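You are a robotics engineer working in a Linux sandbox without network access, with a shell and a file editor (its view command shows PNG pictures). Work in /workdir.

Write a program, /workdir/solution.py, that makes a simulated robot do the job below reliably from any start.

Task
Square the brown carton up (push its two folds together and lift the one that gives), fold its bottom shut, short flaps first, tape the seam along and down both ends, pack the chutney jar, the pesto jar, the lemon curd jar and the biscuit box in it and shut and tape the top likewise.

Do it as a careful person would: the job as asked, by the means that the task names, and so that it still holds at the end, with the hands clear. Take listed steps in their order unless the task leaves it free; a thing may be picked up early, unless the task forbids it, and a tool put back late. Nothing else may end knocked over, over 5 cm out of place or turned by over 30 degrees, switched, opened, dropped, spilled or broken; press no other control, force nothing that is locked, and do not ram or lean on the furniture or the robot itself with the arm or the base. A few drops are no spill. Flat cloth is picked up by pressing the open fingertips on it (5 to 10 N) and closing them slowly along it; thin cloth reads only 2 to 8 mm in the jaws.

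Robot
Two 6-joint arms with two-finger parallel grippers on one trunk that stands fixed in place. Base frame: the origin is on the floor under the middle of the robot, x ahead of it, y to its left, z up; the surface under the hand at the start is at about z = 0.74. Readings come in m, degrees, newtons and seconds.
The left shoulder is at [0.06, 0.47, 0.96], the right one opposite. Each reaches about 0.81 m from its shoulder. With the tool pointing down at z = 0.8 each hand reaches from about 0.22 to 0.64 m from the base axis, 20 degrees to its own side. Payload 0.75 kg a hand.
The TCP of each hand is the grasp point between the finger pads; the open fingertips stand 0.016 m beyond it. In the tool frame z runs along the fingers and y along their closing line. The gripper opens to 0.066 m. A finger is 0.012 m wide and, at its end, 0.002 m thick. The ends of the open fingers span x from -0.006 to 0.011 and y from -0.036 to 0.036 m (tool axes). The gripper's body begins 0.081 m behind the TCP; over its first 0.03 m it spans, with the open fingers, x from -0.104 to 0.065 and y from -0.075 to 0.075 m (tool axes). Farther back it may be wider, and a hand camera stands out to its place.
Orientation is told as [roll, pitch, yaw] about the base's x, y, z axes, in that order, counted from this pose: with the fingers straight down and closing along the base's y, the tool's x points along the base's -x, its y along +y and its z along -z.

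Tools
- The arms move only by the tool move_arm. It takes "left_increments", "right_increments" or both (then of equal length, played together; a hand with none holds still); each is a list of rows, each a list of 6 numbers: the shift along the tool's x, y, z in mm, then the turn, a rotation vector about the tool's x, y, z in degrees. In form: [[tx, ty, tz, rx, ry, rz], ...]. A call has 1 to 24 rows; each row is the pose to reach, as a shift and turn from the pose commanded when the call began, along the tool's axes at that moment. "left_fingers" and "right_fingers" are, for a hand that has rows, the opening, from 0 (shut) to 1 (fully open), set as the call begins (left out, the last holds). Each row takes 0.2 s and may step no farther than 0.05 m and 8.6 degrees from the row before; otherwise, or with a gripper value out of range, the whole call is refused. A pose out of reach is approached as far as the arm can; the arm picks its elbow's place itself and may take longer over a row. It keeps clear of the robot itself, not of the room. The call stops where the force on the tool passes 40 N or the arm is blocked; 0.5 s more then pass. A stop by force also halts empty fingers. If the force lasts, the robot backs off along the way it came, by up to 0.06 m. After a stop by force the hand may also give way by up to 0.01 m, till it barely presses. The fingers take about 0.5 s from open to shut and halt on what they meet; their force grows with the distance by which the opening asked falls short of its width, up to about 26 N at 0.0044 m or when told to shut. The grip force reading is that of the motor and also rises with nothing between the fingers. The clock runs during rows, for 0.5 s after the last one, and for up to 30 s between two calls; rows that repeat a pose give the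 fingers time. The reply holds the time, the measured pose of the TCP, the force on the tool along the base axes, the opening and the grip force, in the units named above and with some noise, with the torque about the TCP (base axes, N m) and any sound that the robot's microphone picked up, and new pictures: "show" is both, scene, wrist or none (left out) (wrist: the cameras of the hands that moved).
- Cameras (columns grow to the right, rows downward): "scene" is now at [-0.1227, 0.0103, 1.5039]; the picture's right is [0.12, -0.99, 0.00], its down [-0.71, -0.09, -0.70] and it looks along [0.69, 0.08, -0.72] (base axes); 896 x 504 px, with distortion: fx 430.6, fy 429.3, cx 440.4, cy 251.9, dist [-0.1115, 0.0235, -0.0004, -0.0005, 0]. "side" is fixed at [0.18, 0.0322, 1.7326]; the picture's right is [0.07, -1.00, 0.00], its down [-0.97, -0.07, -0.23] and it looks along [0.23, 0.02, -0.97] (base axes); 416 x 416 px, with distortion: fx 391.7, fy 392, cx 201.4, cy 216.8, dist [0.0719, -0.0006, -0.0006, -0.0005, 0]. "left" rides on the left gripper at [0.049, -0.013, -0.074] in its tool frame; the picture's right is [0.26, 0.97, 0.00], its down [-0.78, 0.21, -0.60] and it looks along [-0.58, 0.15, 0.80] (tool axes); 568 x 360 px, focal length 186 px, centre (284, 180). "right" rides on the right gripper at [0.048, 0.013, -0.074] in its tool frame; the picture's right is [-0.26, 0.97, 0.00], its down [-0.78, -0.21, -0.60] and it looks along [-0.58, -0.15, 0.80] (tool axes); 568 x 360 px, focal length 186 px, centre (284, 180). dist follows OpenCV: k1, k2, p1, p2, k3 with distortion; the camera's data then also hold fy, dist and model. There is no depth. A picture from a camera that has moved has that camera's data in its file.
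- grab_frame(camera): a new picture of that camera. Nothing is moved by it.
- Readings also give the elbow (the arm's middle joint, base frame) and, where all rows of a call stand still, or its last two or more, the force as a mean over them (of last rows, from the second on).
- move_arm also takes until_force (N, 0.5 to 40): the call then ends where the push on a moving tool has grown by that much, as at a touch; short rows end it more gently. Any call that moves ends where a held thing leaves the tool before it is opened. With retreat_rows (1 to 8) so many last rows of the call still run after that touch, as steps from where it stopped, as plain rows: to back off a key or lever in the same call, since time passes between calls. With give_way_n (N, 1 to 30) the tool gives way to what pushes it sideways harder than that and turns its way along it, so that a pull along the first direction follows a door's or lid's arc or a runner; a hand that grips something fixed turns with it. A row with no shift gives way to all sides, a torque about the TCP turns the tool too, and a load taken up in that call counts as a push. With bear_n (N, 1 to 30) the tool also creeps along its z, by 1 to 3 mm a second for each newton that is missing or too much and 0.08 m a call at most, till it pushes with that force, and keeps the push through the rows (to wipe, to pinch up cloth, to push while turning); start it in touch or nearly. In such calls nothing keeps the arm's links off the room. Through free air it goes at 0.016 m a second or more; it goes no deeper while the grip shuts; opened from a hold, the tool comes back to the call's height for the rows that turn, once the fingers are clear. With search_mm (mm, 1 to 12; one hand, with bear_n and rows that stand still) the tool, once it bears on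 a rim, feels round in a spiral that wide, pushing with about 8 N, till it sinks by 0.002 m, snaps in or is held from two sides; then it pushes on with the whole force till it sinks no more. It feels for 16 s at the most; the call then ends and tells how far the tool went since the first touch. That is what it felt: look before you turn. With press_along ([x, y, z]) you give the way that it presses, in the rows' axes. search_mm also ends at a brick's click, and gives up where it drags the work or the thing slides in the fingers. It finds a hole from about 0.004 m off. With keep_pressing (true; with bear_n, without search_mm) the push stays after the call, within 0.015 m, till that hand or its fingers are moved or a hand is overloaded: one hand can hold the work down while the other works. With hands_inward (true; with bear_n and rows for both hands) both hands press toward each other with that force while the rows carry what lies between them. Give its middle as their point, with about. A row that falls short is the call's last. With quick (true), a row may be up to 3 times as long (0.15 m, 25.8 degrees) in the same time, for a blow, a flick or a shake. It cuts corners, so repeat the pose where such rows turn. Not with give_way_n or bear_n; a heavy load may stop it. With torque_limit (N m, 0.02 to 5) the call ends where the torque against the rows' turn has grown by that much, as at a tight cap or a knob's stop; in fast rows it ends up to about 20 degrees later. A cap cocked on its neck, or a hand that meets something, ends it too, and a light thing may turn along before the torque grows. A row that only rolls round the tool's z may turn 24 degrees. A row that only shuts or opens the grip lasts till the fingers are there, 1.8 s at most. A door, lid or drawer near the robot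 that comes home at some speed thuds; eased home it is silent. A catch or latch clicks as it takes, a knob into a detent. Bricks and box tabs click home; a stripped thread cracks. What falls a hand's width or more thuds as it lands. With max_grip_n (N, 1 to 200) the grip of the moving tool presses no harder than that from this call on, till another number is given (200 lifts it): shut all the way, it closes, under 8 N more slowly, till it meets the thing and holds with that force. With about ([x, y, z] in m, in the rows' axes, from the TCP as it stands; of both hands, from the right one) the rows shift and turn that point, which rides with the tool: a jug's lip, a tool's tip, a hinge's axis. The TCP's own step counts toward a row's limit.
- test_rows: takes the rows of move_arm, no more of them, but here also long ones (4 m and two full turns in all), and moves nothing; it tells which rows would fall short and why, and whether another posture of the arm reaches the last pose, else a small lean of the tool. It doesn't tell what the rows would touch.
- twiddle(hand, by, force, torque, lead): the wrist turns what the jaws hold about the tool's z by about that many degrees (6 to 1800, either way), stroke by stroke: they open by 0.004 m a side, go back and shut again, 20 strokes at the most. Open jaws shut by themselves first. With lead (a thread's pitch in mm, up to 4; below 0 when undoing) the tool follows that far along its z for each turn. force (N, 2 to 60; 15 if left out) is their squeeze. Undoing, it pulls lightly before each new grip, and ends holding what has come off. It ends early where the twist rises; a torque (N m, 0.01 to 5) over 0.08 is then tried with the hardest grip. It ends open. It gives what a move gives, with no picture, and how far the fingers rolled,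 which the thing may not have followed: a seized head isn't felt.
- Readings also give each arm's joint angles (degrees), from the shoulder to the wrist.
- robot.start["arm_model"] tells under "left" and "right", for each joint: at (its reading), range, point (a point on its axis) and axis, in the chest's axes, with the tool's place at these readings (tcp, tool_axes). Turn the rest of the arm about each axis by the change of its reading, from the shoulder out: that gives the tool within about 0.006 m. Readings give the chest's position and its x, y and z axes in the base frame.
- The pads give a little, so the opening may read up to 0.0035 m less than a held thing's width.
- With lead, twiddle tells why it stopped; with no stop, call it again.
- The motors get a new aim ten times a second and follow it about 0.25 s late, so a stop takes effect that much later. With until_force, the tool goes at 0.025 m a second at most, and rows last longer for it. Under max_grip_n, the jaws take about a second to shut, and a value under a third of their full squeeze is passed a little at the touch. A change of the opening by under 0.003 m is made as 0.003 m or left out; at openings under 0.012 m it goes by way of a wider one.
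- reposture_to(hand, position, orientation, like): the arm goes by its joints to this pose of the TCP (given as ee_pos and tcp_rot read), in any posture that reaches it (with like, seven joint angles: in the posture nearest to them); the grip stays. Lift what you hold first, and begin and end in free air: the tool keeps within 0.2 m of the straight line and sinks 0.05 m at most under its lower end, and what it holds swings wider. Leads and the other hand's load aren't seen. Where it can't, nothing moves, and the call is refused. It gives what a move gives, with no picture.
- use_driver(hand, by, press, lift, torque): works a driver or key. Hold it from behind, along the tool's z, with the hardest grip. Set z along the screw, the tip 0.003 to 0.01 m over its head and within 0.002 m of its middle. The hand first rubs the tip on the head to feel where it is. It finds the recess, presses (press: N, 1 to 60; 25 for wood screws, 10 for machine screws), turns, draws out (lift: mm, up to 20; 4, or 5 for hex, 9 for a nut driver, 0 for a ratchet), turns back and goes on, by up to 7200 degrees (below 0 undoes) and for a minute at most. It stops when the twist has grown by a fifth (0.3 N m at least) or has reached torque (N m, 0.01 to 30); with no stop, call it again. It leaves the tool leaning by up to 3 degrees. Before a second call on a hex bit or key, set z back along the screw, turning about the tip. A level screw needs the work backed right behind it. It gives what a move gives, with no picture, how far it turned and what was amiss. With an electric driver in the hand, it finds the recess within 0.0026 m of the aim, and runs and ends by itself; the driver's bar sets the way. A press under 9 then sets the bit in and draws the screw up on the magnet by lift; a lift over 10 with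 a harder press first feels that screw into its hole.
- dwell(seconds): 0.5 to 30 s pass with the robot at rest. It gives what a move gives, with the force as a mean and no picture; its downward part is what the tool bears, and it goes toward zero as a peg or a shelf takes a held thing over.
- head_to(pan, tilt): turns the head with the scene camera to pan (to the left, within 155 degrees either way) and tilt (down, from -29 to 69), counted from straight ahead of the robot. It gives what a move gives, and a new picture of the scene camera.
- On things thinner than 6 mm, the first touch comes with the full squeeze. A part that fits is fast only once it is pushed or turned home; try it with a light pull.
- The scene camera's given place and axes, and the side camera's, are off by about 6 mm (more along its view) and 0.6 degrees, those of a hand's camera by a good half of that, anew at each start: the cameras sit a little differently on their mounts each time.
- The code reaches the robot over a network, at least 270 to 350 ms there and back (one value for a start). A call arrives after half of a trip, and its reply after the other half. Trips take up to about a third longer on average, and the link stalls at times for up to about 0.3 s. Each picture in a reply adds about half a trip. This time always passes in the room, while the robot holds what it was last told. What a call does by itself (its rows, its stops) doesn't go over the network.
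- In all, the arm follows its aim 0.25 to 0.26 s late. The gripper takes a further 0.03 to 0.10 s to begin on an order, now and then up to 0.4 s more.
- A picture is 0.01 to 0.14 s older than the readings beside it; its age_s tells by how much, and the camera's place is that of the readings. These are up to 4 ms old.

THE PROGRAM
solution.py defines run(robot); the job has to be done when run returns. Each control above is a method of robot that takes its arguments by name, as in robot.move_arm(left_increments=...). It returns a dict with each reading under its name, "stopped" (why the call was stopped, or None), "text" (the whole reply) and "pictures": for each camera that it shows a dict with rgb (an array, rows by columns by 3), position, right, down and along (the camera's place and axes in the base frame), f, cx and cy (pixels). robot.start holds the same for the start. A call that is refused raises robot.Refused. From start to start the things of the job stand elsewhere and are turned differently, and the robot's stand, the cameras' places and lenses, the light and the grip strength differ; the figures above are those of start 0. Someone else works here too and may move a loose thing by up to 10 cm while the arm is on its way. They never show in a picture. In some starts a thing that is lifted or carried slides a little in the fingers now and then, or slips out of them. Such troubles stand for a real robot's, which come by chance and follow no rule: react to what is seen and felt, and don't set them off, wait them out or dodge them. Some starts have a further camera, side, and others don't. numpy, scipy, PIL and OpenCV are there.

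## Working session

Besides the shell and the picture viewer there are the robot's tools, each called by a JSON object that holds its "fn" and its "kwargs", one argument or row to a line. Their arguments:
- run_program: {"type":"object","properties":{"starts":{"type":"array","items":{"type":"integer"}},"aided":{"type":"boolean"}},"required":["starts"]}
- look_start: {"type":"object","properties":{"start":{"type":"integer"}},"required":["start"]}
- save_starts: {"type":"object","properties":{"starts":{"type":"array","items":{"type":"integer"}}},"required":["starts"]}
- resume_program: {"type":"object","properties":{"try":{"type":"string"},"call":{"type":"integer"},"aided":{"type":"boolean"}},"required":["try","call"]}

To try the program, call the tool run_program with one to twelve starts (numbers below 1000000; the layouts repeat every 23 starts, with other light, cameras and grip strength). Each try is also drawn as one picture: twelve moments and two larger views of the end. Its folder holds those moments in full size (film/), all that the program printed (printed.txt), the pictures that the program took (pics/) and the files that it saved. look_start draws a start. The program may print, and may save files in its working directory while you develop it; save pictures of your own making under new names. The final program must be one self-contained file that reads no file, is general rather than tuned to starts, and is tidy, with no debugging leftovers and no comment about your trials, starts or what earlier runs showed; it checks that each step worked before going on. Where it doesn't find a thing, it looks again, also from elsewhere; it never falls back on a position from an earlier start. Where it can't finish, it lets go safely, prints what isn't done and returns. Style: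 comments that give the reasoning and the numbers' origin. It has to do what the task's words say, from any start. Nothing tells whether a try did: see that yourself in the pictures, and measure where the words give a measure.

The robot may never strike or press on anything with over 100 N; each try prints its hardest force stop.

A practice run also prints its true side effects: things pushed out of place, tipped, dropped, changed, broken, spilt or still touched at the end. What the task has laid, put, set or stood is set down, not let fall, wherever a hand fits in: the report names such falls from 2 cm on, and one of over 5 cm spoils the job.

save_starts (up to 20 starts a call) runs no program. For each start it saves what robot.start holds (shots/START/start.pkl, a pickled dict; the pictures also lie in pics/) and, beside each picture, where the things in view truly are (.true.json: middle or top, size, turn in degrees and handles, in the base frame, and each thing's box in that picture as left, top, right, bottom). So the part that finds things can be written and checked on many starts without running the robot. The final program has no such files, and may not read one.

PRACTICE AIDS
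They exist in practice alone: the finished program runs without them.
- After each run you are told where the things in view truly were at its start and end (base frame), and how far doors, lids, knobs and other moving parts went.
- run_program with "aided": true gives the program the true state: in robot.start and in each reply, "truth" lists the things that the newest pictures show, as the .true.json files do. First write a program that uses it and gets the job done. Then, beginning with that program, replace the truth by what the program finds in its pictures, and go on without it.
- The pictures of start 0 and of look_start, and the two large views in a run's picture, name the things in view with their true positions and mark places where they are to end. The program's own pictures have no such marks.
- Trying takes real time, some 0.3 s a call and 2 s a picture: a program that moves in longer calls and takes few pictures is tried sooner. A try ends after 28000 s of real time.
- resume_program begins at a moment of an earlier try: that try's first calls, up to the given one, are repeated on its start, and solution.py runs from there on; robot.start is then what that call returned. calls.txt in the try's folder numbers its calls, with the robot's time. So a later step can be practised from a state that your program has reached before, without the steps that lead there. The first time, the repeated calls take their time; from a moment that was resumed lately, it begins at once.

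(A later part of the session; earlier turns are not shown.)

```bash
cd /workdir && ls && wc -l src/*.py dev/x.py dev/hooks.py && cat mk.sh
```

```text
L
TR
__pycache__
dev
mk.sh
old
pics
runs
shots
solution.py
src
start0
v
   353 src/a_core.py
   316 src/b_vision.py
   128 src/b_vision2.py
   197 src/c_room.py
   364 src/d_square.py
   239 src/e_flaps.py
   189 src/f_tape.py
    89 src/g_turn.py
   183 src/h_pack.py
    78 src/z_run.py
    29 dev/x.py
   132 dev/hooks.py
  2297 total
#!/bin/bash
cd /workdir; cat src/*.py dev/hooks.py "$@" > solution.py; python3 -m py_compile solution.py
```

```bash
cd /workdir && cat src/a_core.py
```

```text
import contextlib
import functools
import itertools
import re
import warnings

import cv2
import numpy as np
from scipy import ndimage, optimize
from scipy.spatial.transform import Rotation

warnings.filterwarnings("ignore", message="Gimbal lock")


class Failed(Exception):
    """A step did not work."""


class Stopped(Failed):
    """The robot ended a move early: by force, blocked, or because a held thing left the hand."""


# ----------------------------------------------------------------------------
# Geometry.  A pose is a pair (position, rotation matrix) in the base frame.
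# ----------------------------------------------------------------------------
X, Y, Z = np.eye(3)
FINGERS_DOWN = np.diag([-1.0, 1.0, -1.0])


def vec(*parts):
    return np.array(parts, float)


def unit(v):
    return np.asarray(v, float) / np.linalg.norm(v)


def flat(v):
    return np.asarray(v, float) * (1, 1, 0)


def heading(degrees):
    return vec(np.cos(np.radians(degrees)), np.sin(np.radians(degrees)), 0)


def bearing(v):
    return float(np.degrees(np.arctan2(v[1], v[0])))


def wrap(degrees, period=360):
    return (degrees + period / 2) % period - period / 2


def spin(degrees):
    return cv2.Rodrigues(np.radians(vec(*degrees)))[0]


def turn(axis, degrees):
    return spin(unit(axis) * degrees)


def rotvec(matrix):
    return np.degrees(Rotation.from_matrix(matrix).as_rotvec())


def tool_axes(along, back):
    """Tool frame whose fingers point `along` and whose x (the camera's side) is nearest to `back`."""
    z = unit(along)
    x = unit(back - (back @ z) * z)
    return np.column_stack([x, np.cross(z, x), z])


def leaning(toward, tilt):
    """Fingers `tilt` degrees up from straight down toward a level direction, camera below."""
    s, c = np.sin(np.radians(tilt)), np.cos(np.radians(tilt))
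    return tool_axes(toward * s - Z * c, -toward * c - Z * s)


TIP = 0.016  # the fingertips stand this far beyond the TCP


def tips_at(point, axes):
    return point - axes[:, 2] * TIP, axes


# ----------------------------------------------------------------------------
# The arms.  Link lengths and joint ranges are those of robot.start["arm_model"].
# ----------------------------------------------------------------------------
UPPER_ARM = vec(0.05955, 0, 0.3)
FOREARM, HAND = 0.3, 0.1998
REACH = 0.596  # from shoulder to wrist, 1 cm short of the straight arm
RANGES = np.array([[-175, 175], [-104, 70], [2, 178], [-175, 175], [-105, 126], [-175, 175]], float)
STIFFNESS = vec(84, 265, 240, 64, 120, 20)  # N m / rad, from the force readings while pressing


class Arm:
    """Kinematics of one arm, and the command that brings its soft joints to a wanted pose."""

    def __init__(self, name):
        self.name = name
        self.sign = 1 if name == "right" else -1
        self.shoulder = vec(0.06, -0.47 * self.sign, 0.96)
        self.nose = Z * TIP  # the point that pushes, in the tool's frame
        self.load = 0.0, self.nose  # weight (N) and middle of what the hand holds
        self.offsets = np.zeros(6)  # true joint angles minus read ones, see calibrate()

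    def read(self, reply):
        name = self.name
        axes = Rotation.from_euler("xyz", reply[name + "_tcp_rot"], degrees=True).as_matrix()
        self.told = vec(*reply[name + "_ee_pos"]), axes @ FINGERS_DOWN
        self.told_joints = np.delete(vec(*reply[name + "_joint angles"]), 2)
        self.pose = self.corrected(self.told, self.told_joints, self.offsets)
        self.joints = self.told_joints + self.offsets
        self.force = vec(*reply[name + "_wrist_force"])
        self.gap = reply[name + "_finger_gap"]

    def corrected(self, pose, q, offsets):
        """Where a thing on the hand truly is that is told to be at `pose` with the joints reading q."""
        told, true = self.chain(q)[2], self.chain(q + offsets)[2]
        change = true[1] @ told[1].T
        return true[0] + change @ (pose[0] - told[0]), change @ pose[1]

    def take_stock(self):
        """Begin anew from where the arm is; `lost` stays set till its command is known for sure."""
        self.goal, self.sent, self.lost = self.pose, self.told, True
        self.goal_joints = self.joints
        self.lean = np.zeros(6)
        self.trim = np.zeros(6)
        self.push = np.zeros(3)

    def chain(self, q):
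        """Elbow, wrist and tool pose at these joint angles."""
        axes = turn(Z, self.sign * q[0]) @ turn(Y, q[1])
        elbow = self.shoulder + axes @ UPPER_ARM
        axes = axes @ turn(Y, q[2] - 90)
        wrist = elbow + axes[:, 0] * FOREARM
        axes = axes @ turn(X, self.sign * q[3]) @ turn(Y, q[4]) @ turn(X, self.sign * q[5])
        return elbow, wrist, (wrist + axes[:, 0] * HAND, axes[:, ::-1] * (-1, 1, 1))

    def postures(self, pose):
        """The two elbow-up solutions (wrist plain, wrist flipped), or none when out of reach."""
        position, axes = pose
        wrist = position - axes[:, 2] * HAND - self.shoulder
        upper, span, out = np.linalg.norm(UPPER_ARM), np.linalg.norm(wrist), np.hypot(*wrist[:2])
        cosine = (upper ** 2 + span ** 2 - FOREARM ** 2) / (2 * upper * span)
        if abs(cosine) > 1:
            return []
        rise = np.arctan2(wrist[2], out) + np.arccos(cosine)
        slope = np.degrees(np.arctan2(wrist[2] - upper * np.sin(rise), out - upper * np.cos(rise)))
        shoulder = 90 - np.degrees(rise + np.arctan2(UPPER_ARM[0], UPPER_ARM[2]))
        forearm = turn(Z, bearing(wrist)) @ turn(Y, -slope)
        a, b, c = Rotation.from_matrix(forearm.T @ (axes * (-1, 1, 1))[:, ::-1]).as_euler("XYX", degrees=True)
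        arm = self.sign * bearing(wrist), shoulder, 90 - slope - shoulder
        return [vec(*arm, self.sign * a, b, self.sign * c),
                vec(*arm, wrap(self.sign * a + 180), -b, wrap(self.sign * c + 180))]

    def posture(self, pose):
        """The posture with the plain wrist, which all steps use."""
        found = self.postures(self.within_reach(pose))
        if not found or room(found[0] - self.offsets) < 0:
            raise Failed(f"the {self.name} arm cannot reach {np.round(pose[0], 3)}")
        return found[0]

    def within_reach(self, pose):
        """The pose, leaning about its fingertips toward the shoulder as far as the arm's length asks."""
        tips = pose[0] + pose[1][:, 2] * TIP
        for lean in range(50):
            axes = turn(np.cross(tips - self.shoulder, Z), lean) @ pose[1]
            if np.linalg.norm(tips - axes[:, 2] * (HAND + TIP) - self.shoulder) <= REACH:
                break
        return tips_at(tips, axes)

    def nearest(self, pose, q):
        """The posture that a continuous motion from q takes; rolls may run past their ranges."""
        found = [q + wrap(p - q) for p in self.postures(pose)]
        return min(found, key=lambda p: np.abs(p - q).sum()) if found else None

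    def aim(self, pose, fade=True):
        """Make `pose` the goal and return the command for it: goal plus sag plus friction lag."""
        q = self.nearest(pose, self.goal_joints)
        if q is None or room(q - self.offsets) < 0:
            raise Failed(f"the {self.name} arm cannot reach {np.round(pose[0], 3)}")
        self.lean = np.clip(self.lean + (q - self.goal_joints) / 0.2, -1, 1)
        if fade:  # a correction only holds near the place where it was measured
            self.trim = self.trim * np.exp(-np.linalg.norm(pose[0] - self.goal[0]) / 0.15)
        self.goal, self.goal_joints = pose, q
        # Fitted to the joint readings in free air: gravity pulls shoulder and elbow down, and a moving
        # joint trails by its friction, which in the shoulder grows with the hand's lever (degrees).
        lever = np.linalg.norm(flat(pose[0] - pose[1][:, 2] * HAND * 0.6 - self.shoulder))
        sag = vec(0, 2.75 * lever - 0.25, 0.5, 0, 0, 0)
        friction = vec(0.15, 1.8 * lever - 0.05, 0.53, 0.2, 0.22, 0.22)
        give = self.give(q, self.push, self.nose) + self.give(q, Z * self.load[0], self.load[1])
        command = q - self.offsets - sag + self.lean * friction + self.trim + give
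        return self.chain(np.clip(command, *RANGES.T))[2]

    def give(self, q, force, point):
        """By how many degrees the joints must be sent past q for this point of the tool to exert this force."""
        if not force.any():
            return 0
        points = [pose[0] + pose[1] @ point for *_, pose in map(self.chain, [q, *(q + np.eye(6) * 0.1)])]
        return np.degrees((points[1:] - points[0]) @ force / np.radians(0.1) / STIFFNESS)

    @property
    def lag(self):
        """How far the tool has stayed behind its goal: about 2 mm in free air, more against a thing."""
        return self.goal[0] - self.pose[0]

    @property
    def tips(self):
        return self.pose[0] + self.pose[1][:, 2] * TIP

    def shifted(self, by):
        return self.goal[0] + by, self.goal[1]


def room(q):
    """Degrees left to the nearest joint limit."""
    return float(np.minimum(q - RANGES[:, 0], RANGES[:, 1] - q).min())


def between(start, end, count):
    swing = Rotation.from_matrix(start[1].T @ end[1]).as_rotvec()
    return [(start[0] + (end[0] - start[0]) * t, start[1] @ Rotation.from_rotvec(swing * t).as_matrix())
            for t in np.arange(1, count + 1) / count]


def increment(base, pose):
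    return [*map(float, base[1].T @ (pose[0] - base[0]) * 1000), *map(float, rotvec(base[1].T @ pose[1]))]


class Body:
    """Both arms, moved by poses in the base frame."""

    def __init__(self, robot):
        self.robot = robot
        self.left, self.right = self.arms = Arm("left"), Arm("right")
        self.heard = []
        for arm in self.arms:
            arm.read(robot.start)
            arm.take_stock()

    def call(self, name, **arguments):
        reply = getattr(self.robot, name)(**arguments)
        if "left_ee_pos" in reply:
            for arm in self.arms:
                arm.read(reply)
        for line in reply["text"].splitlines():
            if line.startswith("heard"):
                self.heard += re.findall("rip|snap|thud", line)
        return reply

    def reposture(self, arm, q):
        """Go to these joint angles by the robot's own planner, which also makes the command known."""
        arm.goal_joints, arm.lean, arm.trim, arm.lost = q, np.zeros(6), np.zeros(6), False
        position, axes = arm.sent = arm.aim(arm.chain(q)[2])
        self.call("reposture_to", hand=arm.name, position=position.tolist(), like=np.insert(q, 2, 0).tolist(),
                  orientation=Rotation.from_matrix(axes @ FINGERS_DOWN).as_euler("xyz", degrees=True).tolist())

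    def move(self, paths, step=0.03, swing=6.0, fingers=None, push=None, rest=0, **options):
        """Play {arm: pose or list of poses} together.

        step (m) and swing (degrees) limit a row of 0.2 s; rest adds rows that stand still;
        push is {arm: force} that the fingertips are to exert from the first of the poses on.
        """
        fingers, push = fingers or {}, push or {}
        paths = {arm: [arm.within_reach(pose) for pose in ([path] if isinstance(path, tuple) else path)]
                 for arm, path in paths.items()}
        for arm in (*fingers, *push):
            paths.setdefault(arm, [arm.goal])
        rows = {arm: [] for arm in paths}
        for i in range(max(map(len, paths.values()))):
            ends = {arm: path[min(i, len(path) - 1)] for arm, path in paths.items()}
            gains = {arm: push.get(arm, arm.push) - arm.push for arm in paths}
            count = int(np.ceil(max(max(np.linalg.norm(end[0] - arm.goal[0]) / step, np.linalg.norm(gains[arm]) / 4,
                                        np.linalg.norm(rotvec(arm.goal[1].T @ end[1])) / swing, 1)
                                    for arm, end in ends.items()) - 1e-6))
            for arm, end in ends.items():
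                for pose in between(arm.goal, end, count):
                    arm.push = arm.push + gains[arm] / count
                    rows[arm].append(arm.aim(pose))
        self.send({arm: poses + poses[-1:] * rest for arm, poses in rows.items()}, fingers, **options)

    def send(self, commands, fingers=None, **options):
        """Send {arm: commanded poses}, with rows added where a step is over the robot's limit."""
        rows = {arm: [arm.sent] for arm in commands}
        for poses in zip(*commands.values()):
            steps = [increment(rows[arm][-1], pose) for arm, pose in zip(rows, poses)]
            count = 1 + int(max(max(np.linalg.norm(step[:3]) / 49, np.linalg.norm(step[3:]) / 8.4) for step in steps))
            for arm, pose in zip(rows, poses):
                rows[arm] += between(rows[arm][-1], pose, count)
        for first in range(1, len(next(iter(rows.values()))), 24):
            arguments = dict(options)
            for arm, poses in rows.items():
                batch = poses[first:first + 24]
                arguments[arm.name + "_increments"] = [increment(arm.sent, pose) for pose in batch]
                arm.sent = batch[-1]
                if fingers and arm in fingers and first == 1:
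                    arguments[arm.name + "_fingers"] = float(fingers[arm])
            reply = self.call("move_arm", **arguments)
            stopped = reply["stopped"] or ("out of reach" if "out of reach" in reply["text"] else None)
            if stopped:
                row = re.search(r"row (\d+) \((\w+) hand", stopped)
                for arm, poses in rows.items():
                    arm.take_stock()
                    if row and row[2] != arm.name:  # only the stopped hand's command becomes its measured pose
                        arm.sent = poses[min(first + int(row[1]), len(poses)) - 1]
                raise Stopped(stopped)

    def settle(self, *arms):
        """In free air: take out what the readings show to be left of the error."""
        rows = {}
        for arm in arms:
            error = arm.goal_joints - arm.nearest(arm.pose, arm.goal_joints)
            error[3:] *= abs(arm.goal_joints[4]) > 12  # a straight wrist's rolls are ill-defined
            lean = np.clip(arm.lean + error / 0.2, -1, 1)
            arm.lean, arm.trim = lean, np.clip(arm.trim + 0.8 * error, -2.5, 2.5)
            rows[arm] = [arm.aim(arm.goal)]
        self.send(rows)

    def place(self, paths, **options):
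        """Move through free air and settle."""
        self.move(paths, **options)
        self.settle(*paths)

    def grip(self, fingers, **options):
        self.move({}, fingers=fingers, rest=3, **options)

    def travel(self, targets, **options):
        """Go by the joints to {arm: joint angles or pose}; the caller sees to it that the way is free."""
        targets = {arm: arm.posture(aim) if isinstance(aim, tuple) else aim for arm, aim in targets.items()}
        count = max(np.max(np.abs(q - arm.goal_joints) / (3.5, 3, 4, 5, 4, 6)) for arm, q in targets.items())
        shares = np.linspace(0, 1, int(count) + 2)[1:]
        self.move({arm: [arm.chain(arm.goal_joints + (q - arm.goal_joints) * t)[2] for t in shares]
                   for arm, q in targets.items()}, step=0.045, swing=7.5, **options)
        for arm in targets:
            if arm.lost:
                self.reposture(arm, arm.goal_joints)

    def feel(self, ways, reach, lag=0.004, step=0.004):
        """Advance {arm: direction} in steps till each arm trails by `lag`, so touches something.

        The pose readings are steady, while the force readings carry up to 15 N of friction; only the upward
        one, with about 5 N, is of use too.  Returns the arms that touched within `reach`.
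        """
        ways, touched = dict(ways), []
        for _ in range(int(np.ceil(reach / step))):
            self.move({arm: arm.shifted(way * step) for arm, way in ways.items()})
            for arm in [arm for arm, way in ways.items() if arm.lag @ way > lag or -arm.force[2] * way[2] > 12]:
                touched.append(arm)
                del ways[arm]
            if not ways:
                break
        return touched
```

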